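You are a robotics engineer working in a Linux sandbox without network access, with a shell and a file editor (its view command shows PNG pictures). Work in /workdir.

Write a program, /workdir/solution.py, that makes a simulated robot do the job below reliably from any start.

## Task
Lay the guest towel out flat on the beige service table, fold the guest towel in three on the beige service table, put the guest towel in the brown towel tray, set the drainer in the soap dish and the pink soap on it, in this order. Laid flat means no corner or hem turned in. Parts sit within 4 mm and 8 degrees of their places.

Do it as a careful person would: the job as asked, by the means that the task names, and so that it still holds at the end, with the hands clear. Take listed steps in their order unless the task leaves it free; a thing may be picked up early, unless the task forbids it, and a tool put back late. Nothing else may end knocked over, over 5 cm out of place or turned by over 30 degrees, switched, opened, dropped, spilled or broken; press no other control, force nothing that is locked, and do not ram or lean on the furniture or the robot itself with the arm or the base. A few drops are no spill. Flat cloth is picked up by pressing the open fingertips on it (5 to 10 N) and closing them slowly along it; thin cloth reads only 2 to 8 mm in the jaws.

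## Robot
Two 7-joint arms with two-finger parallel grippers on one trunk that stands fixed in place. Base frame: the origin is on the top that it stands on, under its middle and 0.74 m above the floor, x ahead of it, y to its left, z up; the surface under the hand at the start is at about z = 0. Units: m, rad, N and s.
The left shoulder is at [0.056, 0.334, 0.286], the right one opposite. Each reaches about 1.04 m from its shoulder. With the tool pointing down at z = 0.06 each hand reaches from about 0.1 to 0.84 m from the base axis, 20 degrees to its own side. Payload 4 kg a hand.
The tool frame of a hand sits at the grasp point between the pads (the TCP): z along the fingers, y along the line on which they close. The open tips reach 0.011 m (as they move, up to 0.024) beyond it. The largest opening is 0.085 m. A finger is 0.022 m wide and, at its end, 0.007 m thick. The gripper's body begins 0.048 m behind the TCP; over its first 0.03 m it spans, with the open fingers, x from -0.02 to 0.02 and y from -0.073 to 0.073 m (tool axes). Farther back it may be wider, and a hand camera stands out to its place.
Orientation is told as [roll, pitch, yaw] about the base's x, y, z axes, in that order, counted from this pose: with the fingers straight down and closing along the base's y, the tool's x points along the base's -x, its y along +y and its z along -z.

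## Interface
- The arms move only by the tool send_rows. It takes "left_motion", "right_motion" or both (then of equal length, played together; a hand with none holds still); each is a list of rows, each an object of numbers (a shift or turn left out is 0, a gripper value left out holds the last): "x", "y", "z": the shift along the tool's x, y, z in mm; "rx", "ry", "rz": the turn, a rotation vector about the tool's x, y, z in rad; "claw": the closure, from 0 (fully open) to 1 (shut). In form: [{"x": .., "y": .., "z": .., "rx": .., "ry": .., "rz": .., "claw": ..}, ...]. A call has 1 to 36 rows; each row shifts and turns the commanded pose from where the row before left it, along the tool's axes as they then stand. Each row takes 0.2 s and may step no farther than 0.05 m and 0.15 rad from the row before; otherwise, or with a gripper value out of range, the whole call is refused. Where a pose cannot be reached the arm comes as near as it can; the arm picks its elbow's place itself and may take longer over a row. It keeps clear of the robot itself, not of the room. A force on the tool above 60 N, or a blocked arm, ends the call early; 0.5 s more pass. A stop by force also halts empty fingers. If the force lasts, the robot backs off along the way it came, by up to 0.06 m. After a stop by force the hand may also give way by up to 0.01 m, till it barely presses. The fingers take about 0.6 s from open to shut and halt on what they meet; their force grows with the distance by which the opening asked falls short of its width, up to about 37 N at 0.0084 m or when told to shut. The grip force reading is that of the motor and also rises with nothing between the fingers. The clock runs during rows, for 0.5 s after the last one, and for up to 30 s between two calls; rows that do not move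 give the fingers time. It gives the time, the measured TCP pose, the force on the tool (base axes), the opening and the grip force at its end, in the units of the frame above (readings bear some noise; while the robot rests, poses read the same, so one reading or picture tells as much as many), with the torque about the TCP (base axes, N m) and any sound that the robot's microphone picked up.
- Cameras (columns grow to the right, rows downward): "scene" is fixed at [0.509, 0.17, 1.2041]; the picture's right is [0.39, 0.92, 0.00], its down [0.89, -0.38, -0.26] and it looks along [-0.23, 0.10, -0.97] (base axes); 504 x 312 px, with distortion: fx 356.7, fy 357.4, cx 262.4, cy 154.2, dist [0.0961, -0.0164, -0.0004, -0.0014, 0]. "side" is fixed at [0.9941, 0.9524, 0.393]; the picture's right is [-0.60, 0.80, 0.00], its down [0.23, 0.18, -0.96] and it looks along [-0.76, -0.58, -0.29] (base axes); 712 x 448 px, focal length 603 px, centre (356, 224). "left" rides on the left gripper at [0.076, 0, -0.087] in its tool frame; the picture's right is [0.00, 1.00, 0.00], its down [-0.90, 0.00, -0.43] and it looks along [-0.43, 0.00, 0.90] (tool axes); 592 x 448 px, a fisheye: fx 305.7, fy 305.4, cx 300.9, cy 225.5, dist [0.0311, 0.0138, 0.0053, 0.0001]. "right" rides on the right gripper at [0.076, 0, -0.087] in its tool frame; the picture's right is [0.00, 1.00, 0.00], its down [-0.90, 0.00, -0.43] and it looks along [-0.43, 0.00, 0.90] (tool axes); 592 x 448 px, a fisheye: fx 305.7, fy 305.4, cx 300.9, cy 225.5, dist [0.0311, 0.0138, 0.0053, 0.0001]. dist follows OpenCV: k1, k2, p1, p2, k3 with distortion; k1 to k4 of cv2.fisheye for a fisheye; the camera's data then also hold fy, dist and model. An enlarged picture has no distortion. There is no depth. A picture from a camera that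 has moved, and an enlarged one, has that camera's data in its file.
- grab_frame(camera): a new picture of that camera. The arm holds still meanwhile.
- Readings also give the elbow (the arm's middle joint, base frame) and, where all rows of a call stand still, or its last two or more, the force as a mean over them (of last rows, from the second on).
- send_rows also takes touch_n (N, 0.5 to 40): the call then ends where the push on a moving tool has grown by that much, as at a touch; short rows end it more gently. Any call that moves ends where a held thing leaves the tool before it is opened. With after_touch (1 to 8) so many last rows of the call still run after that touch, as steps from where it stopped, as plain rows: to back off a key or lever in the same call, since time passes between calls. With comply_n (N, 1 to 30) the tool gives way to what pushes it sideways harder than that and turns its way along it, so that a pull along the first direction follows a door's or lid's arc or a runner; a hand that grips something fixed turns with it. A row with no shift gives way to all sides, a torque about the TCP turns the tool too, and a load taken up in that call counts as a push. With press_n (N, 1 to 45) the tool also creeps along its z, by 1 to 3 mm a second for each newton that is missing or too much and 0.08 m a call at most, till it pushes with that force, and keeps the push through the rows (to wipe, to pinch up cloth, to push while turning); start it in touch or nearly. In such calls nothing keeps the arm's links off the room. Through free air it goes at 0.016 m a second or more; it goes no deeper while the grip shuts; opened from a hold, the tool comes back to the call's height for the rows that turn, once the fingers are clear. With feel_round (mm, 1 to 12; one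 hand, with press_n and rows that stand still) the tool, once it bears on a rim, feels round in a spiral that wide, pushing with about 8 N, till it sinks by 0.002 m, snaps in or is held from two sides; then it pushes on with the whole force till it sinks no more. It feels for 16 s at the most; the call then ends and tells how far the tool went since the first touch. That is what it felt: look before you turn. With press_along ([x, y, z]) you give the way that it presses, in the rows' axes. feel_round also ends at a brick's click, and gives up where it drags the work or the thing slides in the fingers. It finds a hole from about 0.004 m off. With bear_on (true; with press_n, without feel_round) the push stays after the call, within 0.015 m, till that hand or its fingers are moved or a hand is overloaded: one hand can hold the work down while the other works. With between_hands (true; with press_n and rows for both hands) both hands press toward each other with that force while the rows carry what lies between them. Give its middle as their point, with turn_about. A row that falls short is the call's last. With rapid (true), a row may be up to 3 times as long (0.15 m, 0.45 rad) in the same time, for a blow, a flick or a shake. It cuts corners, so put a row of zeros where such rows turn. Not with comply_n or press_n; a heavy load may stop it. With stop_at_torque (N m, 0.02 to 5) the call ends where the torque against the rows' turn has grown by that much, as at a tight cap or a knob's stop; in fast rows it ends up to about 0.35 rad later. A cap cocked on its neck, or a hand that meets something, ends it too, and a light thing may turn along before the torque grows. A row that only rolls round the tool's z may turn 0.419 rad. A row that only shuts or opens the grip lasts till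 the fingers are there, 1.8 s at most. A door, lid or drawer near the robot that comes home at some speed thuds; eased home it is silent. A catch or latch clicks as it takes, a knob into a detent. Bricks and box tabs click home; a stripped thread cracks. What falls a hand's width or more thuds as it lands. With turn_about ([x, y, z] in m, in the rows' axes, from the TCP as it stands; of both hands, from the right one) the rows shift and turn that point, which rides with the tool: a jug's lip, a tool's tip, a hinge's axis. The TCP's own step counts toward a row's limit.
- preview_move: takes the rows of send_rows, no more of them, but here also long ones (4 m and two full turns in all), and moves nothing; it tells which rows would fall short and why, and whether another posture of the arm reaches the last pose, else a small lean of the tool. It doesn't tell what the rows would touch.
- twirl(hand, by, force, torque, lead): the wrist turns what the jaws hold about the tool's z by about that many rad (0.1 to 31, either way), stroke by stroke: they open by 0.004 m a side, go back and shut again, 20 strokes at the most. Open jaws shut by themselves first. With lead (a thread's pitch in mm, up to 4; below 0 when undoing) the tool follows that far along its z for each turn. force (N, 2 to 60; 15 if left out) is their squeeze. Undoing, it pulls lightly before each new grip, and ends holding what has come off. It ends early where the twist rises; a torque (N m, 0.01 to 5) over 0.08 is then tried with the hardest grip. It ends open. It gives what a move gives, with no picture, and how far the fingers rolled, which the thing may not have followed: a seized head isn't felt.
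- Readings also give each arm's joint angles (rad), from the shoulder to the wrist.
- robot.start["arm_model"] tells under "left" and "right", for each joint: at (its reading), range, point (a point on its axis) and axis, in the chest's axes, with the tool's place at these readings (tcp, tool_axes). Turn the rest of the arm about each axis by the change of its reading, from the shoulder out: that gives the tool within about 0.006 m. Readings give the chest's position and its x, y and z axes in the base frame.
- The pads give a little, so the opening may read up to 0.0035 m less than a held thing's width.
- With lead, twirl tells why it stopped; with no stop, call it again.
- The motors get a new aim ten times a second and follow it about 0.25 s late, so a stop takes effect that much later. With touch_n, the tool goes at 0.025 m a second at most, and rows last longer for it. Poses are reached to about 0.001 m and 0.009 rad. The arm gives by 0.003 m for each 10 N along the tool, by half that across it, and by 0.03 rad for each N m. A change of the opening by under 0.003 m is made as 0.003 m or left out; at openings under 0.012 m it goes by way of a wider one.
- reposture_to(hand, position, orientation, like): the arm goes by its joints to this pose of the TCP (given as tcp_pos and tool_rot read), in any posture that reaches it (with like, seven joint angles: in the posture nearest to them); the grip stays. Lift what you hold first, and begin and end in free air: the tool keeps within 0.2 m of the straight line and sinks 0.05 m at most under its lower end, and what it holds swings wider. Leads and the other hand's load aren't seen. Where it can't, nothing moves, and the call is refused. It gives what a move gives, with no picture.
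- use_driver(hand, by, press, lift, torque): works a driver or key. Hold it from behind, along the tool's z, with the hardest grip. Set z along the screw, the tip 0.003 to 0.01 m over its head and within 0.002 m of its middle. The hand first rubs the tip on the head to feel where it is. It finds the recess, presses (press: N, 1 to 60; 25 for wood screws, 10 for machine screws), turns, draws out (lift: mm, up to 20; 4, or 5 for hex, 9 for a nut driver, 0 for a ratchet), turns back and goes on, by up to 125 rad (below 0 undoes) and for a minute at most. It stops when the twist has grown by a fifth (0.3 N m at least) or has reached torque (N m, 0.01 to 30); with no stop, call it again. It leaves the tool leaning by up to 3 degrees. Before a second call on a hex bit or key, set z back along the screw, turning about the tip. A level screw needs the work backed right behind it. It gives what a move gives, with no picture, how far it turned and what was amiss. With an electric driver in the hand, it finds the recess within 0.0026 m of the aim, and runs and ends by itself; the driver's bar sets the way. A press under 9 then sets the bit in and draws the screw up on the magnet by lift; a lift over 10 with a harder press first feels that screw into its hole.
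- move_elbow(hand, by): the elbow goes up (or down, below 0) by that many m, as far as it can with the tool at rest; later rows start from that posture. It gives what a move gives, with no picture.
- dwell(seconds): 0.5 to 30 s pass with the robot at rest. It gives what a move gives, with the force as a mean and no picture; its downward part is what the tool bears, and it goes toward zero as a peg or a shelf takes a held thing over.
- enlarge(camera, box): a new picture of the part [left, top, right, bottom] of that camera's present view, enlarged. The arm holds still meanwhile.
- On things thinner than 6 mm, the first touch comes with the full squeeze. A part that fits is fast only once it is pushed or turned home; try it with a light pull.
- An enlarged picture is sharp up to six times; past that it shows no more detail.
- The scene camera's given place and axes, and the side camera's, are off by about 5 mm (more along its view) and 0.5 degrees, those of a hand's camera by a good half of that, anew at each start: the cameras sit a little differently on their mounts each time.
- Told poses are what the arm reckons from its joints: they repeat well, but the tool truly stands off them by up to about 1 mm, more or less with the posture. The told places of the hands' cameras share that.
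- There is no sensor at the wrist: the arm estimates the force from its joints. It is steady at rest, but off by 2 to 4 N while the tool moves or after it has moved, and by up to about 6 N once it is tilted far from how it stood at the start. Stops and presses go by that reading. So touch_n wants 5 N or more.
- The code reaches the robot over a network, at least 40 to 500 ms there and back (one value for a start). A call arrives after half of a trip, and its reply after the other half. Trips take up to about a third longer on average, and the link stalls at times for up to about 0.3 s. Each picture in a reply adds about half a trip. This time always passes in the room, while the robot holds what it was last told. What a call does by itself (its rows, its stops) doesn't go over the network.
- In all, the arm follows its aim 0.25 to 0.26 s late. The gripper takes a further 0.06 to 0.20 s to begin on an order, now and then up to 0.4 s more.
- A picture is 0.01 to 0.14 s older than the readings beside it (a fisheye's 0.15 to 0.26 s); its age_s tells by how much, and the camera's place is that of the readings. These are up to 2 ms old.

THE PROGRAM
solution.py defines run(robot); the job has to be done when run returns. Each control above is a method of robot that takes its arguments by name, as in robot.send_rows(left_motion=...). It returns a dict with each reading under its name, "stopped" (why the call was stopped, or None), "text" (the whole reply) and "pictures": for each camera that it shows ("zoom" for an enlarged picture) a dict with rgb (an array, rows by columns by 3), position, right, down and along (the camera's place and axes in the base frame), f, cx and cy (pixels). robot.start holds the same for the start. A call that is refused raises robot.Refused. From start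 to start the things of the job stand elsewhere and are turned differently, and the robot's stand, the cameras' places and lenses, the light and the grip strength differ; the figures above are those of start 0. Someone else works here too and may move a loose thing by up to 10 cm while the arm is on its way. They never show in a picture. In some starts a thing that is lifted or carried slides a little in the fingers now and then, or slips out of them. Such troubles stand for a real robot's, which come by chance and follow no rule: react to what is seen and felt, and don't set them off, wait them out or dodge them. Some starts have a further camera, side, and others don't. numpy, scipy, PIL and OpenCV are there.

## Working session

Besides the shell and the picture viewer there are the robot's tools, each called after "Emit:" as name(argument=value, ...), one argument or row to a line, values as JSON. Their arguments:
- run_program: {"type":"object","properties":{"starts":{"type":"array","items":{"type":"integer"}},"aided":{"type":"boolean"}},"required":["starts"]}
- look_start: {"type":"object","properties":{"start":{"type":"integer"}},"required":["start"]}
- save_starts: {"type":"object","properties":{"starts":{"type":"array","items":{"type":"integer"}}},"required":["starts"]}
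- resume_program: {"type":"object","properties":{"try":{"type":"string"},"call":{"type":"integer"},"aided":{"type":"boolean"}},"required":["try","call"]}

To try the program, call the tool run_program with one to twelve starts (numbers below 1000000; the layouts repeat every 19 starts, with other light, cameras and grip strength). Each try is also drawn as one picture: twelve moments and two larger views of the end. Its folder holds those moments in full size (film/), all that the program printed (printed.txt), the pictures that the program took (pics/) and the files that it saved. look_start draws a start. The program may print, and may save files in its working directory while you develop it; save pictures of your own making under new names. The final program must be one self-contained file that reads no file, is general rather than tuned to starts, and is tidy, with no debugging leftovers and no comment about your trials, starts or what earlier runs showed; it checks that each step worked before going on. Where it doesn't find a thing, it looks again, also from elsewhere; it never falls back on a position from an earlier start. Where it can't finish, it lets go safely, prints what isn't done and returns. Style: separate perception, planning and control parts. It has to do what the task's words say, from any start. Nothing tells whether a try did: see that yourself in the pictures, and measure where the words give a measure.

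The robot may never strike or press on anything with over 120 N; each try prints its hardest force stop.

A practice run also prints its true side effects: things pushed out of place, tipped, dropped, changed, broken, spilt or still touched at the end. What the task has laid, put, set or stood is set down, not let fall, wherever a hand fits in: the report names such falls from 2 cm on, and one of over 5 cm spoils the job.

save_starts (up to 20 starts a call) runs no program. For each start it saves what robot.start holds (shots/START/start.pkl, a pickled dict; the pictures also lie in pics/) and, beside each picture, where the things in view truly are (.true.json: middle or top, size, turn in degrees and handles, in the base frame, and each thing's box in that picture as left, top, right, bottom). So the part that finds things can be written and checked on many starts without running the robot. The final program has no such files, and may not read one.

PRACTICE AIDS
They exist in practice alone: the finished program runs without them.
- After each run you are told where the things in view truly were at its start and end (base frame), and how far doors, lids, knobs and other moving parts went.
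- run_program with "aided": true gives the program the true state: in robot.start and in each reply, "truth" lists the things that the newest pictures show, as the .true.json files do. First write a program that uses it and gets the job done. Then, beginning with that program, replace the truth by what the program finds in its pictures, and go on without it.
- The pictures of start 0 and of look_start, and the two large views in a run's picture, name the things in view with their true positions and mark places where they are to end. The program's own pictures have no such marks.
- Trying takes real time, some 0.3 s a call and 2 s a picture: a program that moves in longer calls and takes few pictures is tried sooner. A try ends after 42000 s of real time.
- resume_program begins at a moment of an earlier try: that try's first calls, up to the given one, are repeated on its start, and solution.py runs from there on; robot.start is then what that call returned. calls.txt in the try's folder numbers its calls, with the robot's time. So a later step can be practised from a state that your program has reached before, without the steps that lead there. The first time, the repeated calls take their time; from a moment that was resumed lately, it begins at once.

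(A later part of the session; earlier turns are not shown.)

```bash
cd /workdir; cat src/24_planner.py
```

```text
# ======================================================================================
# Planning: hand paths
# ======================================================================================

HOVER = 0.10
VIEW_LINE, CLOSE_VIEW = -0.29, 0.19
LAYING_ARC = (0.0, 1.0), (0.25, 0.88), (0.5, 0.68), (0.8, 0.36)
FOLD_ARCH, FOLD_HEIGHT, FOLD_GAP, FOLD_SWEEP = 0.06, 0.022, 0.025, 0.035
FOLD_TILTS, SIDE_LEANS, FURTHER_IN = (0.5, 0.35, 0.2), (0.0, 0.3, -0.3, 0.5, -0.5), (0.0, 0.015)
GRIP_DEPTH = {"drainer": 0.013, "soap": 0.017}
FINGER_ROOM, CARRY_ROOM = 0.008, 0.011


def rest_pose(hand):
    out = heading(0.3 if hand == "left" else -0.3)
    return pose(BASES[hand] + 0.37 * out, 0.30, bearing(out) + math.pi, OPEN, 0.3 * out)


def variants(*counts):
    return np.indices(counts).reshape(len(counts), -1)


def low_pose(hand, xy, z, yaw, gap, tilt=np.zeros(2)):
    """A pose near the table; to reach it the hand leans only so that both tips stay level."""
    return pose(xy, z, yaw, gap, least_lean(hand, xy, z, heading(yaw), tilt))


def grip_pose(hand, spot, along, gap, flipped, tilt=np.zeros(2)):
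    """The pose for a grip, with the hand turned one way round or the other."""
    yaw = nearest_turn(along, easy_yaw(hand, spot) - math.pi / 2) + math.pi * flipped
    return low_pose(hand, spot, CLOTH_THICKNESS, yaw, gap, tilt)


def viewing_pose(point, height, yaw, lean):
    """The pose whose camera sees a point from that height above it, just ahead of the fingers."""
    axes = tool_axes(pose(point[XY], 0.0, yaw, OPEN, lean))
    sight = axes @ CAMERA_AXES.T @ [0.0, VIEW_LINE, 1.0]
    tip = point + sight * (height / sight[..., Z])[..., None] - axes @ CAMERA_PLACE
    return pose(tip[..., XY], tip[..., Z], yaw, OPEN, lean)


def moved_with(poses, before, after):
    """The poses, carried along by a box that goes to another one's place."""
    turn = nearest_turn(after.angle - before.angle, 0.0)
    return pose(after.centre + turned(poses[..., XY] - before.centre, turn), poses[..., Z] + after.top - before.top,
                poses[..., YAW] + turn, poses[..., GAP], turned(poses[..., LEAN], turn))


def turn_across(drags, line, other_way):
    """The turn that sets a line across the drag, the short way round or the other."""
    turn = nearest_turn(drags + math.pi / 2 - line, 0.0)
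    return turn - other_way * math.pi * np.where(turn < 0, -1, 1)


def release_stage(carries, gap=CORNER_GAP, sweep=0.0):
    ends = {hand: altered(path[-1], gap=gap) for hand, path in carries.items()}
    return stage(**{hand: [end, altered(end, sweep), altered(end, sweep, z=HOVER)] for hand, end in ends.items()})


def laying_stages(held, twists, hold, ends, drags, turn, floor=0.0, shares=(0.0, 0.25, 0.5, 0.75, 1.0)):
    """From the held poses: hang the towel up, turn it, pull it taut and drag it out to the ends."""
    way, middle = heading(drags), np.mean([poses[..., XY] for poses in held.values()], 0)
    top = min(max(hold.hang, 0.4 * hold.slack) + hold.pile + 0.03, 0.53)
    starts, hoists, pulls, carries = ends - (hold.hang + hold.drag) * way, {}, {}, {}
    for (hand, now), twist in zip(held.items(), twists):
        arm, yaw = now[..., XY] - middle, now[..., YAW] + turn + twist
        hoists[hand] = [air_pose(hand, middle + share * (starts - middle) + turned(arm, share * turn), top,
                                 now[..., YAW] + share * turn + twist, 0.0) for share in shares]
        out = unit(turned(arm, turn))
        pulls[hand] = [air_pose(hand, starts + out * (SPANS[2] / 2 + 0.005), top, yaw, 0.0)]
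        end = ends + out * hold.span / 2
        carries[hand] = [air_pose(hand, end - ((1 - along) * hold.hang + hold.drag) * way,
                                  floor + up * hold.hang + 0.025, yaw, 0.0) for along, up in LAYING_ARC]
        carries[hand] += [low_pose(hand, end - hold.drag * way, floor + hold.drop + 0.03, yaw, 0.0),
                          low_pose(hand, end, floor + hold.drop, yaw, 0.0)]
    stages = {"hoist": stage(**hoists)}
    if hold.slack:
        stages["pull"] = stage(**pulls)
    return {**stages, "carry": stage(**carries), "release": release_stage(carries)}


def shifted_plan(plan, shifts):
    """The plan with each hand's path shifted, up to where the towel is hoisted."""
    early = itertools.takewhile(lambda name: name != "hoist", plan)
    return {**plan, **{name: {hand: altered(plan[name][hand], shifts[hand]) for hand in shifts} for name in early}}


class Planner:
    """Makes candidate paths and picks the best. A plan maps its stages to each hand's waypoints."""

    def __init__(self, hands, things):
        self.hands, self.things = hands, things
        self.arms = {hand: Arm(hands.robot.start, hand) for hand in HANDS}
        self.rest_joints = {hand: self.arms[hand].follow(np.array([[-0.3, -0.08, 0, 1.9, 0, 1.0, 0]]),
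                                                         rest_pose(hand)[None], 12)[0][0] for hand in HANDS}

    def walls(self):
        return [wall for name in ("tub", "towel tray") if name in self.things for wall in rim_walls(self.things[name])]

    def solids(self):
        """What the hands keep clear of; the soap tray counts as full."""
        full = TRAY_FLOOR + SIZES["soap"][2]
        return self.walls() + [replace(box, top=full) for name, box in self.things.items() if name == "soap tray"]

    def rate(self, stages, count, solids=None, from_rest=False):
        """Each candidate's cost; infinite where it can't be played."""
        joints = self.rest_joints if from_rest else {hand: self.hands.joints(hand) for hand in HANDS}
        poses = {hand: rest_pose(hand) for hand in HANDS} if from_rest else self.hands.aim
        rehearsal = Rehearsal(self.arms, joints, poses, self.solids() if solids is None else solids, count)
        for paths in stages.values():
            rehearsal.play(paths)
        costs = np.full(count, np.inf)
        costs[rehearsal.alive] = rehearsal.costs()
        return costs

    def choose(self, options, solids=None):
        """The cheapest plan among batches of candidates with their extra costs, or None."""
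        best, least = None, np.inf
        for stages, extra in options:
            costs = self.rate(stages, len(extra), solids) + extra
            i = costs.argmin()
            if costs[i] < least:
                least = costs[i]
                best = {name: {hand: path[i % len(path)] for hand, path in paths.items()}
                        for name, paths in stages.items()}
        return best

    def approach(self, targets):
        """Rise, then go to the targets; a hand without one goes to rest."""
        return stage(**{hand: [altered(now, z=max(now[Z], HOVER)), targets.get(hand, rest_pose(hand))]
                        for hand, now in self.hands.aim.items()})

    def retreat(self):
        return self.choose([({"approach": self.approach({})}, np.zeros(1))])

    def _looking(self, hand, poses):
        return {"approach": self.approach({hand: poses}), "camera": stage(**{hand: [poses]})}

    def look(self, points):
        """A pose from which one hand's camera sees as many of the points as it can."""
        middle = at_height((points.min(0) + points.max(0)) / 2, 0.0)
        turn, tilt, height = variants(11, 4, 6)
        options = []
        for hand in HANDS:
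            lean = 0.2 * tilt[:, None] * unit(middle[XY] - BASES[hand])
            poses = viewing_pose(middle, 0.30 + 0.07 * height, easy_yaw(hand, middle[XY]) + 0.35 * (turn - 5), lean)
            axes = tool_axes(poses)
            camera = poses[:, :3] + axes @ CAMERA_PLACE
            local = (at_height(points, 0.0) - camera[:, None]) @ axes @ CAMERA_AXES.T
            flat = unit(local[..., :2]) * np.arctan2(norm(local[..., :2]), local[..., 2])[..., None]
            seen = clear_of_fingers(flat[..., 0], flat[..., 1] + 0.02) & (flat[..., 1] > -0.68) & (norm(flat) < 0.88)
            extra = 15 * (1 - seen.mean(1)) + 0.08 * height + 2 * norm(unit(camera - middle)[:, XY]) ** 2
            keep = np.argsort(extra)[:120]
            options.append((self._looking(hand, poses[keep]), extra[keep]))
        return self.choose(options)

    def close_look(self, hand, box, yaw):
        """A pose from which the hand's camera sees a small thing from close above, at about that yaw."""
        turn, tilt = variants(5, 4)
        lean = 0.15 * tilt[:, None] * unit(box.centre - BASES[hand])
        poses = viewing_pose(at_height(box.centre, box.top), CLOSE_VIEW, yaw + 0.3 * (turn - 2), lean)
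        return self.choose([(self._looking(hand, poses), 0.3 * np.abs(turn - 2) + 0.6 * tilt)])

    def transfer(self, hand, name, goal):
        """Grip a small thing by two sides, carry it low over the others and set it down as the goal stands."""
        thing, others = self.things[name], [self.things[other] for other in SMALL if other != name]
        side, tilt, offset, high = variants(4, 5, 3, 2)
        yaw = nearest_turn(thing.angle + side * math.pi / 2, easy_yaw(hand, thing.centre), 2 * math.pi)
        span = np.where(side % 2, thing.length, thing.width)
        spot = thing.centre + 0.012 * (offset - 1)[:, None] * heading(yaw)
        fingers = np.array([spot + x * heading(yaw) + sign * (span / 2 + y)[:, None] * normal(heading(yaw))
                            for x in (-0.012, 0.0, 0.012) for y in np.linspace(0, 2 * FINGER_ROOM, 5)
                            for sign in (1, -1)])
        floor = np.max([box.top * (box.distance(fingers) < 0).any(0)
                        for box in others + rim_walls(self.things["soap tray"])], 0)
        lifted = np.maximum(floor + 0.002 - tip_rise(span) - (thing.top - GRIP_DEPTH[name]), 0)
        grip = pose(spot, thing.top - GRIP_DEPTH[name] + lifted, yaw, np.minimum(span + 2 * FINGER_ROOM, OPEN),
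                    0.15 * (tilt - 2)[:, None] * heading(yaw))
        held = altered(grip, gap=span)
        put = moved_with(held, thing, goal)
        bottom = max(thing.top - SIZES[name][2], *(box.top for box in others)) + CARRY_ROOM + 0.04 * high
        level = grip[:, Z] + bottom - (thing.top - SIZES[name][2])
        free = altered(put, gap=np.minimum(span + 1.5 * FINGER_ROOM, OPEN))
        over = altered(grip, z=thing.top + 0.02, gap=OPEN)
        stages = {
            "approach": self.approach({hand: altered(over, z=HOVER)}),
            "over": stage(**{hand: [over]}),
            "descend": stage(**{hand: [altered(grip, z=thing.top + 0.004)]}),
            "touch": stage(**{hand: [grip]}),
            "grip": stage(**{hand: [held]}),
            "carry": stage(**{hand: [altered(held, z=level), altered(put, z=level), altered(put, rise=CARRY_ROOM)]}),
            "put": stage(**{hand: [put]}),
            "release": stage(**{hand: [free, altered(free, z=HOVER)]}),
        }
        extra = 300 * lifted + side % 2 + 0.5 * np.abs(tilt - 2) + 0.7 * np.abs(offset - 1) + 6 * high
        extra[(span > OPEN - 0.012) | (GRIP_DEPTH[name] - lifted - tip_rise(span) < 0.004)] = np.inf
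        return self.choose([(stages, extra)], self.walls())


class ClothPlanner:
    """The plans that lay out, fold and carry the towel."""

    def __init__(self, planner):
        self.planner, self.things = planner, planner.things
        self._layout = self._flat = None

    def table(self):
        return Table([self.things[name] for name in STANDING])

    def _pinching(self, pinches, pile=0.025):
        """The stages that bring the hands down on the cloth and lift it a little."""
        hovers = {hand: altered(pinch, z=HOVER + pile - 0.025, gap=OPEN) for hand, pinch in pinches.items()}
        return {
            "approach": self.planner.approach(hovers),
            "descend": stage(**{h: [altered(p, z=pile + 0.04), altered(p, z=pile)] for h, p in pinches.items()}),
            "touch": stage(**{h: [p] for h, p in pinches.items()}),
            "shut": stage(**{h: [altered(p, gap=0.03), altered(p, gap=0.0)] for h, p in pinches.items()}),
            "lift": stage(**{h: [altered(p, z=pile + 0.02, gap=0.0)] for h, p in pinches.items()}),
        }

    def _folds(self, spots, inward, reach, height, tilts, leans):
        """For a batch of hems, the ways to carry their gripped spots over; the variants of a hem lie together."""
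        hem, tilt, lean, *flips = variants(len(inward), len(tilts), len(leans), 2, 2)
        way, tilt = heading(inward[hem]), np.array(tilts)[tilt]
        lean = np.array(leans)[lean, None] * normal(way)
        for hands in itertools.permutations(HANDS):
            pinches, carries = {}, {}
            for hand, spot, flipped in zip(hands, spots, flips):
                pinch = pinches[hand] = grip_pose(hand, spot[hem], inward[hem] + math.pi / 2, CORNER_GAP, flipped, lean)
                carries[hand] = [
                    low_pose(hand, spot[hem] + way * (reach - 2 * GATHERED) * (1 - math.cos(math.pi * share)) / 2,
                             height * share + FOLD_ARCH * math.sin(math.pi * share), pinch[:, YAW], 0.0,
                             lean - share * tilt[:, None] * way) for share in (0.15, 0.3, 0.5, 0.7, 0.85, 1.0)]
            stages = {**self._pinching(pinches), "lift": stage(**{hand: path[:1] for hand, path in carries.items()}),
                      "carry": stage(**carries), "release": release_stage(carries, FOLD_GAP, FOLD_SWEEP * way)}
            yield stages, 16 * (max(tilts) - tilt) ** 2 + 2.5 * norm(lean)

    def fold(self, grips, reach, layers):
        """Carry a hem that far over the towel. The hands tilt so that it slides off them without curling."""
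        inward = np.array([grips[0].along + grips[0].side * math.pi / 2])
        height = FOLD_HEIGHT + (layers - 1) * CLOTH_THICKNESS
        options = []
        for insets in itertools.product(FURTHER_IN, repeat=2):
            spots = [(grip.spot + inset * heading(grip.along))[None] for grip, inset in zip(grips, insets)]
            options += [(stages, extra + 150 * sum(insets))
                        for stages, extra in self._folds(spots, inward, reach, height, FOLD_TILTS, SIDE_LEANS)]
        return self.planner.choose(options)

    def _folding_costs(self, centres, inward, length):
        """How awkward it is to fold one end of a towel of this length that lies at these places."""
        spots = [centres + turned(np.array([CORNER_DEPTH - length / 2, side * SPANS[0] / 2]), inward)
                 for side in (1, -1)]
        costs, reach = [], 2 * TOWEL_LENGTH / 3
        for stages, extra in self._folds(spots, inward, reach, FOLD_HEIGHT, FOLD_TILTS[1:2], SIDE_LEANS[:3]):
            stages["approach"] = {hand: path[:, 1:] for hand, path in stages["approach"].items()}
            costs.append(self.planner.rate(stages, len(extra), from_rest=True) + extra)
        return np.minimum(np.min(costs, 0).reshape(len(inward), -1).min(1), 6.0)

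    def flat_places(self):
        """Middles and angles at which the towel can lie flat and be folded, with a cost."""
        layout = np.vstack([self.things[name].corners() for name in STANDING])
        if self._layout is None or norm(layout - self._layout).max() > 0.02:
            shape = Box(np.zeros(2), 0.0, TOWEL_LENGTH, TOWEL_WIDTH).corners()
            centres, angles = self.table().places(shape, np.arange(24) * math.pi / 24, 10, 120, 0.03)
            costs = self._folding_costs(np.vstack([centres, centres]), np.r_[angles, angles + math.pi], TOWEL_LENGTH)
            self._layout, self._flat = layout, (centres, angles, costs.reshape(2, -1).mean(0))
        return self._flat

    def _roomiest(self, hold, ends, angles, costs, wanted=0.03):
        """The best of some places. A place is where the hands end, the way they drag and a cost."""
        costs = 0.5 * costs + wanted / 0.03 * crowding(self.table().least_room(hold.footprint, ends, angles), wanted)
        keep = np.argsort(costs)[:40]
        return ends[keep], angles[keep], costs[keep]

    def spreading_places(self, hold):
        """Places for a towel that may come out flat if it is held by a hem, else any with room."""
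        side = np.abs(SPANS - hold.span).argmin()
        if side == 2 or abs(SPANS[side] - hold.span) > 0.04:
            ends, angles = self.table().places(hold.footprint, np.arange(24) * math.pi / 12, 4, 64, 0.08)
            return self._roomiest(hold, ends, angles, 0.0, 0.08)
        centres, angles, costs = (np.concatenate([part, part]) for part in self.flat_places())
        angles += side * math.pi / 2 + np.repeat((0, math.pi), len(angles) // 2)
        return self._roomiest(hold, centres + (hold.hang - GATHERED) / 2 * heading(angles), angles, costs)

    def folding_places(self, hold):
        """Places for a half folded towel, held by its fold, at which its other end can be folded."""
        length = hold.hang + GATHERED
        shape = Box(np.zeros(2), 0.0, length, TOWEL_WIDTH).corners()
        centres, angles = self.table().places(shape, np.arange(24) * math.pi / 12, 12, 240, 0.03)
        ends = centres + (length / 2 - GATHERED) * heading(angles)
        return self._roomiest(hold, ends, angles, 2 * self._folding_costs(centres, angles, length))

    def tray_places(self):
        tray = self.things["towel tray"]
        angles = tray.angle + np.array([0.0, math.pi])
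        return tray.centre + (TOWEL_WIDTH / 2 - PARCEL_DEPTH - 0.01) * heading(angles), angles, np.zeros(2)

    def lay(self, hold, places, floor=0.0):
        """Pinch the towel, lift it till it hangs free, and drag it out at one of the places."""
        grips = hold.grips
        place, other_way, *flips = variants(len(places[0]), 2, *[2] * len(grips))
        ends, drags, costs = (part[place] for part in places)
        lines = [bearing(b.spot - a.spot) for a, b in zip(grips, grips[::-1])] if hold.span else [grips[0].along]
        twists = [nearest_turn(line - grip.along, 0.0, 2 * math.pi) for line, grip in zip(lines, grips)]
        turn = turn_across(drags, lines[0], other_way)
        overturned = sum(grip.side * np.sin(drags - line - turn) > 0 for line, grip in zip(lines, grips))
        costs = costs + overturned * (10.0 if hold.neat else 0.15 * hold.slack)
        options = []
        for hands in itertools.permutations(HANDS, len(grips)):
            pinches = {hand: grip_pose(hand, grip.spot, grip.along, grip.gap, flipped,
                                       grip.tilt * normal(heading(grip.along)))
                       for hand, grip, flipped in zip(hands, grips, flips)}
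            stages = {**self._pinching(pinches, hold.pile),
                      **laying_stages(pinches, twists, hold, ends, drags, turn, floor)}
            options.append((stages, np.where(costs < 10, costs, np.inf)))
        return self.planner.choose(options)

    def lay_held(self, holders, hold):
        """Drag out the towel that these hands already hold up."""
        aim, places = self.planner.hands.aim, self.spreading_places(hold)
        place, other_way = variants(len(places[0]), 2)
        ends, drags, costs = (part[place] for part in places)
        line = bearing(aim["left"][XY] - aim["right"][XY]) if hold.span else aim[holders[0]][YAW]
        turn = turn_across(drags, line, other_way)
        held = {hand: aim[hand] for hand in holders}
        stages = laying_stages(held, (0.0, 0.0), hold, ends, drags, turn, shares=(0.25, 0.5, 0.75, 1.0))
        return self.planner.choose([({"approach": self.planner.approach(held), **stages}, costs + 0.2 * np.abs(turn))])
```

```bash
cd /workdir; ./build.sh; awk 'length>120' solution.py | wc -l; python3 -m pyflakes solution.py 2>&1 | head; grep -n "open(\|imwrite\|truth\|pickle\|TODO" solution.py; cat src/20_kinematics.py src/22_table.py
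```

```text
1811 solution.py
0
python3.13: No module named pyflakes


# ======================================================================================
# Planning: the robot's body
# ======================================================================================

SHOULDER_HEIGHT, UPPER_ARM, FOREARM, WRIST_TO_TIP = 0.286, 0.421, 0.314, 0.335
CAMERA_PLACE = np.array([0.076, 0.0, -0.087 - TCP_TO_TIP])
CAMERA_AXES = np.array([[0.0, 1.0, 0.0], [-0.903, 0.0, -0.43], [-0.43, 0.0, 0.903]])

# Balls that cover a hand (from the TCP): x, y, share of the gap added to y, z and radius.
FINGER_BALLS = [(0, 0.004, 0.5, 0.010, 0.012), (0, 0.008, 0.5, -0.012, 0.015),
                (0, 0.030, 0.25, -0.040, 0.022), (0, 0.048, 0, -0.068, 0.025),
                (0.055, 0.025, 0, -0.170, 0.030)]
HAND_BALLS = np.array(
    [(x, side * y, side * share, z, r) for x, y, share, z, r in FINGER_BALLS for side in (1, -1)]
    + [(0.076, 0, 0, -0.100, 0.026), (-0.045, 0, 0, -0.100, 0.028), (0, 0, 0, -0.085, 0.040),
       (0, 0, 0, -0.130, 0.045), (0, 0, 0, -0.180, 0.048), (0, 0, 0, -0.240, 0.055),
       (0, 0, 0, -0.310, 0.060)])
FINGER_COUNT, HAND_COUNT = 4, len(HAND_BALLS)
FOREARM_SHARES, UPPER_ARM_SHARES = np.array([0.25, 0.5, 0.75]), np.linspace(0, 0.8, 5)
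BALL_RADII = np.r_[HAND_BALLS[:, 4], [0.055] * 3, [0.067] * 5]

# Balls that cover the arms' columns and the leaning pole between them: x, y, z and radius.
FIXED_BALLS = np.array(
    [(*base, z, r) for base in BASES.values()
     for z, r in ((0.03, 0.052), (0.09, 0.052), (0.15, 0.052), (0.22, 0.06), (0.286, 0.067))]
    + [(0, 0, 0.03, 0.05), (0.025, 0, 0.09, 0.04), (-0.05, 0, 0.1, 0.045)]
    + [(-0.27 * rise, 0, 0.1 + rise, 0.03) for rise in np.arange(0.04, 0.9, 0.05)])


def other(hand):
    return HANDS[1 - HANDS.index(hand)]


def easy_yaw(hand, xy):
    """The yaw that centres the wrist in its range: the camera faces away from the shoulder."""
    return bearing(np.asarray(xy) - BASES[hand]) + math.pi


def least_lean(hand, xy, z, towards=None, tilt=np.zeros(2)):
    """The lean nearest to a tilt that lets the arm reach a place with its joints off their ends.

    The fingers lean along the line `towards`, or else along the line from the shoulder.
    """
    offset = np.asarray(xy, float) - BASES[hand]
    towards = unit(offset) if towards is None else towards + 0 * offset
    steps = np.arange(1, 24) // 2 * 0.1 * (-1.0) ** np.arange(23)
    leans = tilt[..., None, :] + steps[:, None] * towards[..., None, :]
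    level, down = np.sin(norm(leans))[..., None] * unit(leans), np.cos(norm(leans))
    wrist = offset[..., None, :] - WRIST_TO_TIP * level
    out, up = norm(wrist), np.asarray(z)[..., None] + WRIST_TO_TIP * down - SHOULDER_HEIGHT
    span = np.hypot(out, up)
    bend = (span ** 2 - UPPER_ARM ** 2 + FOREARM ** 2) / (2 * span * FOREARM)
    forearm = np.arctan2(up, out) - np.arccos(np.clip(bend, -1, 1))
    straightness = np.cos(forearm) * (unit(wrist) * level).sum(-1) - np.sin(forearm) * down
    fine = (span > 0.275) & (span < 0.70) & (out > 0.13) & (straightness > math.cos(1.8))
    return tilt + steps[fine.argmax(-1)][..., None] * towards


def air_pose(hand, xy, z, yaw, gap):
    return pose(xy, z, yaw, gap, least_lean(hand, xy, z))


def ball_gaps(centres, radii, other_centres, other_radii):
    """Surface distances between two sets of balls, for a batch of placements."""
    squares = ((centres ** 2).sum(-1)[..., None] + (other_centres ** 2).sum(-1)[..., None, :]
               - 2 * centres @ np.swapaxes(other_centres, -1, -2))
    return np.sqrt(np.maximum(squares, 0)) - radii[:, None] - other_radii


class Arm:
    """One arm's kinematics, for a batch of postures at a time."""

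    def __init__(self, start, hand):
        model, chest = start["arm_model"][hand], np.array(start["chest position"])
        self.zero, self.limits = np.array(model["at"]), np.array(model["range"])
        self.points, self.axes = np.array(model["point"]) + chest, unit(np.array(model["axis"]))
        self.tool = np.array(model["tool_axes"]).T
        self.tip = np.array(model["tcp"]) + chest + TCP_TO_TIP * self.tool[:, 2]
        self.spins = np.cross(self.axes[:, None], -np.eye(3))

    def forward(self, joints):
        """The fingertips' place, the tool's axes, and a point on and the axis of each joint."""
        angles = (joints - self.zero)[..., None, None]
        turns = np.eye(3) + np.sin(angles) * self.spins + (1 - np.cos(angles)) * (self.spins @ self.spins)
        frame, point = turns[:, 0], np.broadcast_to(self.points[0], (len(joints), 3))
        points, axes = [point], [frame @ self.axes[0]]
        for i in range(1, 7):
            point = point + frame @ (self.points[i] - self.points[i - 1])
            frame = frame @ turns[:, i]
            points.append(point)
            axes.append(frame @ self.axes[i])
        tip = point + frame @ (self.tip - self.points[6])
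        return tip, frame @ self.tool, np.stack(points, 1), np.stack(axes, 1)

    def follow(self, joints, poses, rounds=2):
        """Step to the poses by the least joint motion, as the robot does; also the miss."""
        goal = tool_axes(poses)
        for _ in range(rounds):
            tip, frame, points, axes = self.forward(joints)
            twist = np.cross(frame, goal, axis=1).sum(-1) / 2
            error = np.hstack([poses[:, :3] - tip, 0.3 * twist])
            columns = np.concatenate([np.cross(axes, tip[:, None] - points), 0.3 * axes], -1)
            gram = np.swapaxes(columns, 1, 2) @ columns + 2e-5 * np.eye(6)
            joints = joints + np.clip((columns @ np.linalg.solve(gram, error[..., None]))[..., 0], -0.7, 0.7)
        return joints, norm(error)

    def balls(self, joints, gaps):
        tip, frame, points, _ = self.forward(joints)
        local = np.tile(HAND_BALLS[:, [0, 1, 3]] - (0, 0, TCP_TO_TIP), (len(joints), 1, 1))
        local[..., 1] += HAND_BALLS[:, 2] * np.reshape(gaps, (-1, 1))
        shoulder, elbow, wrist = points[:, 1:2], points[:, 3:4], points[:, 5:6]
        return np.hstack([tip[:, None] + local @ np.swapaxes(frame, 1, 2),
                          wrist + FOREARM_SHARES[:, None] * (elbow - wrist),
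                          elbow + UPPER_ARM_SHARES[:, None] * (shoulder - elbow)])


def stage(**paths):
    """Waypoints for one or both hands, as arrays of candidates by waypoints by pose."""
    return {hand: np.stack(np.broadcast_arrays(*[np.atleast_2d(p) for p in path]), 1)
            for hand, path in paths.items()}


def rows_between(start, end, step=0.045, turn=0.14):
    change = end - start
    return np.maximum(norm(change[..., :3]) / step, 1.05 * norm(change[..., 3:6]) / turn)


class Rehearsal:
    """Plays candidate paths on the arm models and rates them for reach, room and time."""

    def __init__(self, arms, joints, poses, solids, count):
        self.arms, self.solids = arms, solids
        self.joints = {h: np.tile(joints[h], (count, 1)) for h in HANDS}
        self.poses = {h: np.tile(poses[h], (count, 1)) for h in HANDS}
        self.balls = {h: arms[h].balls(self.joints[h], self.poses[h][:, GAP]) for h in HANDS}
        self.alive = np.arange(count)
        self.strain, self.rows = np.zeros(count), np.zeros(count)
        self.least_room = np.minimum(self._room(HANDS).min(1) - 0.003, 0)

    def _room(self, hands):
        """The least room to the things on the table, and to the table and the robot."""
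        things = [np.full(len(self.alive), 1.0)]
        robot = [ball_gaps(self.balls["left"], BALL_RADII, self.balls["right"], BALL_RADII).min((1, 2))]
        for hand in hands:
            balls, radii = self.balls[hand][:, :HAND_COUNT + 3], BALL_RADII[:HAND_COUNT + 3]
            robot.append(ball_gaps(balls, radii, FIXED_BALLS[:, :3], FIXED_BALLS[:, 3]).min((1, 2)))
            robot.append((balls[..., 2] - radii)[:, FINGER_COUNT:].min(1) + 0.01)
            if (balls[..., 2] - radii).min() < 0.1:
                for box in self.solids:
                    away = np.hypot(np.maximum(box.distance(balls), 0), np.maximum(balls[..., 2] - box.top, 0))
                    things.append((away - radii).min(1))
        return np.array([np.min(things, 0), np.min(robot, 0)])

    def _step(self, poses):
        fine, strain = np.ones(len(self.alive), bool), np.zeros(len(self.alive))
        for hand, target in poses.items():
            arm = self.arms[hand]
            joints, miss = arm.follow(self.joints[hand], target)
            slack = np.minimum(joints - arm.limits[:, 0], arm.limits[:, 1] - joints).min(1)
            slack = np.minimum(slack, joints[:, 3] - 0.25)
            fine &= (miss < 0.025) & (slack > 0.03)
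            strain += np.maximum(1 - slack / 0.2, 0) ** 2 + 0.15 * joints[:, 2] ** 2
            self.joints[hand], self.poses[hand] = joints, target
            self.balls[hand] = arm.balls(joints, target[:, GAP])
        things, robot = self._room(poses)
        strain += np.maximum(1 - things / 0.015, 0) ** 2 + 2 * np.maximum(1 - robot / 0.04, 0) ** 2
        self.strain = np.maximum(self.strain, strain)
        return fine & (things > self.least_room[0]) & (robot > self.least_room[1])

    def play(self, paths):
        """Play one stage; the candidates that fail in it drop out."""
        for k in range(max(path.shape[1] for path in paths.values())):
            if not len(self.alive):
                return
            starts = dict(self.poses)
            ends = {h: path[self.alive % len(path), min(k, path.shape[1] - 1)] for h, path in paths.items()}
            rows = np.max([rows_between(starts[h], ends[h]) for h in ends], 0)
            steps, fine = max(1, math.ceil(rows.max() / 1.3)), np.ones(len(self.alive), bool)
            for i in range(1, steps + 1):
                fine &= self._step({h: starts[h] + (ends[h] - starts[h]) * i / steps for h in ends})
            self.rows += rows
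            for name in ("alive", "strain", "rows"):
                setattr(self, name, getattr(self, name)[fine])
            for state in (self.joints, self.poses, self.balls):
                state.update({h: state[h][fine] for h in HANDS})

    def costs(self):
        return self.strain + 0.01 * self.rows


# ======================================================================================
# Planning: where the towel can lie, and where to take hold of it
# ======================================================================================

class Table:
    """The free part of the table top, between the robot and the things that stand on it."""
    CELL = 0.005

    def __init__(self, boxes):
        posts = [*BASES.values(), np.zeros(2)]
        corners = np.vstack([box.corners() for box in boxes] + posts)
        self.origin = corners.min(0) - 0.08
        counts = ((corners.max(0) + 0.08 - self.origin) / self.CELL).astype(int)
        self.cells = self.origin + self.CELL * np.moveaxis(np.indices(counts), 0, -1)
        hull = ConvexHull(corners).equations
        self.rooms = np.min([0.025 - (self.cells @ hull[:, :2].T + hull[:, 2]).max(-1)]
                            + [box.distance(self.cells) for box in boxes]
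                            + [norm(self.cells - post) - 0.05 for post in posts], 0)

    def room(self, xy):
        """The distance to the nearest thing or to the end of the known top."""
        index = np.rint((xy - self.origin) / self.CELL).astype(int)
        return self.rooms[np.clip(index[..., 0], 0, self.rooms.shape[0] - 1),
                          np.clip(index[..., 1], 0, self.rooms.shape[1] - 1)]

    def least_room(self, shape, origins, angles):
        """The room round and inside a shape, for each origin and angle."""
        middle = np.mean(shape, 0)
        points = np.vstack([ring(middle + scale * (shape - middle), step)
                            for scale, step in ((1, 0.04), (0.7, 0.06), (0.3, 0.08))])
        return self.room(origins[:, None] + turned(points, np.reshape(angles, (-1, 1)))).min(1)

    def places(self, shape, angles, each, count, wanted):
        """A spread of the roomiest origins and angles for a shape."""
        origins, found = self.cells[::2, ::2][self.rooms[::2, ::2] > 0], []
        for angle in angles:
            rooms = self.least_room(shape, origins, angle)
            for rank in range(each):
                best = rooms.argmax()
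                found.append((*origins[best], angle, crowding(rooms[best], wanted) + 0.03 * rank))
                rooms[norm(origins - origins[best]) < 0.035] = -1.0
        found = np.array(sorted(found, key=lambda place: place[3])[:count])
        return found[:, :2], found[:, 2]


def crowding(room, wanted):
    return np.maximum(1 - room / wanted, 0) ** 2 + np.maximum(-room / 0.02, 0) ** 2


DRAG = 0.04
CORNER_GAP, CORNER_DEPTH, CORNER_INSET = 0.05, 0.02, 0.02
PARCEL_GAP, PARCEL_DEPTH, PARCEL_TILT = 0.06, 0.025, 0.15
GATHERED = CORNER_DEPTH + CORNER_GAP / 2
DIAGONAL = math.hypot(TOWEL_LENGTH, TOWEL_WIDTH)
SPANS = np.array([TOWEL_WIDTH, TOWEL_LENGTH, DIAGONAL]) - 2 * CORNER_INSET


@dataclass(frozen=True)
class Grip:
    """A pinch on the cloth. The fingers close across the direction `along`.

    The cloth lies to the left of that direction (side 1), to its right (-1) or on both sides (0).
    A tilt to the left sets the right finger lower.
    """
    spot: np.ndarray
    along: float
    side: int = 0
    gap: float = CORNER_GAP
    tilt: float = 0.0


@dataclass(frozen=True)
class Hold:
    """A way to hold the towel up: the grips, how far apart they end and how far the cloth hangs."""
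    grips: tuple
    span: float
    hang: float
    neat: bool = False
    pile: float = 0.025
    drag: float = DRAG
    drop: float = 0.012

    @property
    def slack(self):
        return self.span > 0 and not self.neat

    @property
    def footprint(self):
        """The ground that the cloth sweeps, from the middle of the grips, dragged along x."""
        half = max(self.span / 2 + CORNER_INSET, 0.07)
        back = half if self.span < SPANS[1] + 0.03 else 0.14
        reach = -self.hang - self.drag
        return np.array([(GATHERED, half), (reach, back), (reach, -back), (GATHERED, -half)])


ONE_HANDED = Hold((), 0.0, DIAGONAL - 0.05, drop=0.02)


def hang_for(span):
    """How far the towel hangs from two corners that are taut at this distance."""
    return np.interp(span, SPANS + (0.03, -0.02, 0), (TOWEL_LENGTH, TOWEL_WIDTH, TOWEL_WIDTH)) - GATHERED


def corner_grip(corner, along, side):
    return Grip(corner + CORNER_INSET * along + side * CORNER_DEPTH * normal(along), bearing(along), side)


def edge_grips(first, second):
    """Grips near two corners that follow each other anticlockwise, closing across their edge."""
    along = unit(second - first)
    return corner_grip(first, along, 1), corner_grip(second, -along, -1)


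def tip_grip(tip, towards):
    """A grip on a tip, across the edge that leads towards a place; a narrow tip is taken whole."""
    if tip.angle < math.radians(68):
        return Grip(tip.place + 0.025 * tip.inward, bearing(tip.inward))
    along, side = max((tip.ahead, 1), (tip.behind, -1), key=lambda edge: edge[0] @ (towards - tip.place))
    spot = tip.place + CORNER_DEPTH / math.sin(min(tip.angle, 2.0) / 2) * tip.inward
    return Grip(spot, bearing(along), side)


def hem_likeness(outline, first, second):
    """From 0 to 1: how much the outline between two tips looks like one whole hem."""
    line = second.place - first.place
    bow = cross(unit(line), outline.stretch(first.index, second.index) - first.place)
    short = min((side - norm(line) for side in (TOWEL_WIDTH, TOWEL_LENGTH)), key=abs)
    flaws = [short / (0.025 if short > 0 else 0.015), bow.min() / 0.02, bow.max() / 0.025]
    return math.exp(-np.square(flaws).sum() / 2)


def corner_chance(tip, last_held):
    """The chance that a tip is a corner of the towel. What hung lowest ends up far from the hands."""
    chance = np.interp(math.degrees(tip.angle), (70, 100, 125), (0.45, 0.3, 0.05))
    if len(last_held):
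        chance *= np.interp(norm(last_held - tip.place).min(), (0.12, 0.25), (1.0, 1.5))
    return chance + (0.95 - chance) * tip.crispness


def pair_holds(outline, last_held):
    """Holds by two tips, the most promising first."""
    rated = []
    for first, second in itertools.permutations(outline.tips(), 2):
        hem = hem_likeness(outline, first, second)
        if hem < 0.1 and (first.index > second.index or hem_likeness(outline, second, first) >= 0.1):
            continue
        if hem > 0.4 and min(first.angle, second.angle) > math.radians(68):
            grips = edge_grips(first.place, second.place)
        else:
            grips = tip_grip(first, second.place), tip_grip(second, first.place)
        apart = norm(grips[0].spot - grips[1].spot)
        if apart < 0.15:
            continue
        promise = corner_chance(first, last_held) * corner_chance(second, last_held) * (1 + 3 * hem)
        if len(last_held) == 2:
            was_diagonal = norm(last_held[0] - last_held[1]) > SPANS[1] + 0.03
            held_again = sum(norm(last_held - grip.spot).min() < 0.05 for grip in grips)
            promise *= (0.25 if was_diagonal else 1.0, 1.0, 0.1)[held_again]
        if apart > SPANS[1] + 0.02:
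            promise *= 0.7 if outline.area < 0.6 * TOWEL_LENGTH * TOWEL_WIDTH else 0.02
        span = max(apart, SPANS[min(np.searchsorted(SPANS, apart - 0.015), 2)])
        if hem > 0.7 and min(first.crispness, second.crispness) > 0.4:
            rated.append((promise, Hold(grips, apart, hang_for(apart), neat=True)))
        else:
            rated.append((promise, Hold(grips, span, hang_for(span))))
        for turns in ((1, 0), (0, 1), (1, 1)):
            crosswise = tuple(replace(grip, along=grip.along + turn * (grip.side or 1) * math.pi / 2, side=0)
                              for grip, turn in zip(grips, turns))
            rated.append((0.6 * promise, Hold(crosswise, span, hang_for(span))))
    return [hold for _, hold in sorted(rated, key=lambda pair: -pair[0])]


def tip_holds(outline, last_held):
    """Holds by one tip, the likeliest corner first."""
    tips = sorted(outline.tips(), key=lambda tip: -corner_chance(tip, last_held))
    return [replace(ONE_HANDED, grips=(tip_grip(tip, outline.centre),)) for tip in tips]


def bunch_holds(outline, middle, angle):
    """Holds by a wide pinch into the heap, along a line and nearer to its ends if that can be."""
    spots = [middle + offset * heading(angle) for offset in (0.05, -0.05, 0.025, -0.025, 0.0)]
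    return [Hold((Grip(spot, angle + math.pi / 2, gap=0.07),), 0.0, 0.38, pile=0.05, drop=0.035)
            for spot in spots if outline.depth(spot) > 0.015]


def fold_edge_hold(outline, inward):
    """A hold on the half folded towel by the ends of its fold."""
    grips = edge_grips(*outline.end_corners(inward))
    return Hold(grips, norm(grips[0].spot - grips[1].spot), outline.rectangle(inward).length - GATHERED, neat=True)


def parcel_hold(outline, inward):
    """A hold on the folded towel by the middle of one end; the lower, outer finger sweeps up all layers."""
    first, second = outline.end_corners(inward)
    along = unit(second - first)
    grip = Grip((first + second) / 2 + PARCEL_DEPTH * normal(along), bearing(along), 1, PARCEL_GAP, PARCEL_TILT)
    return Hold((grip,), 0.0, TOWEL_WIDTH - GATHERED, neat=True, pile=0.035, drag=0.01, drop=0.025)
```

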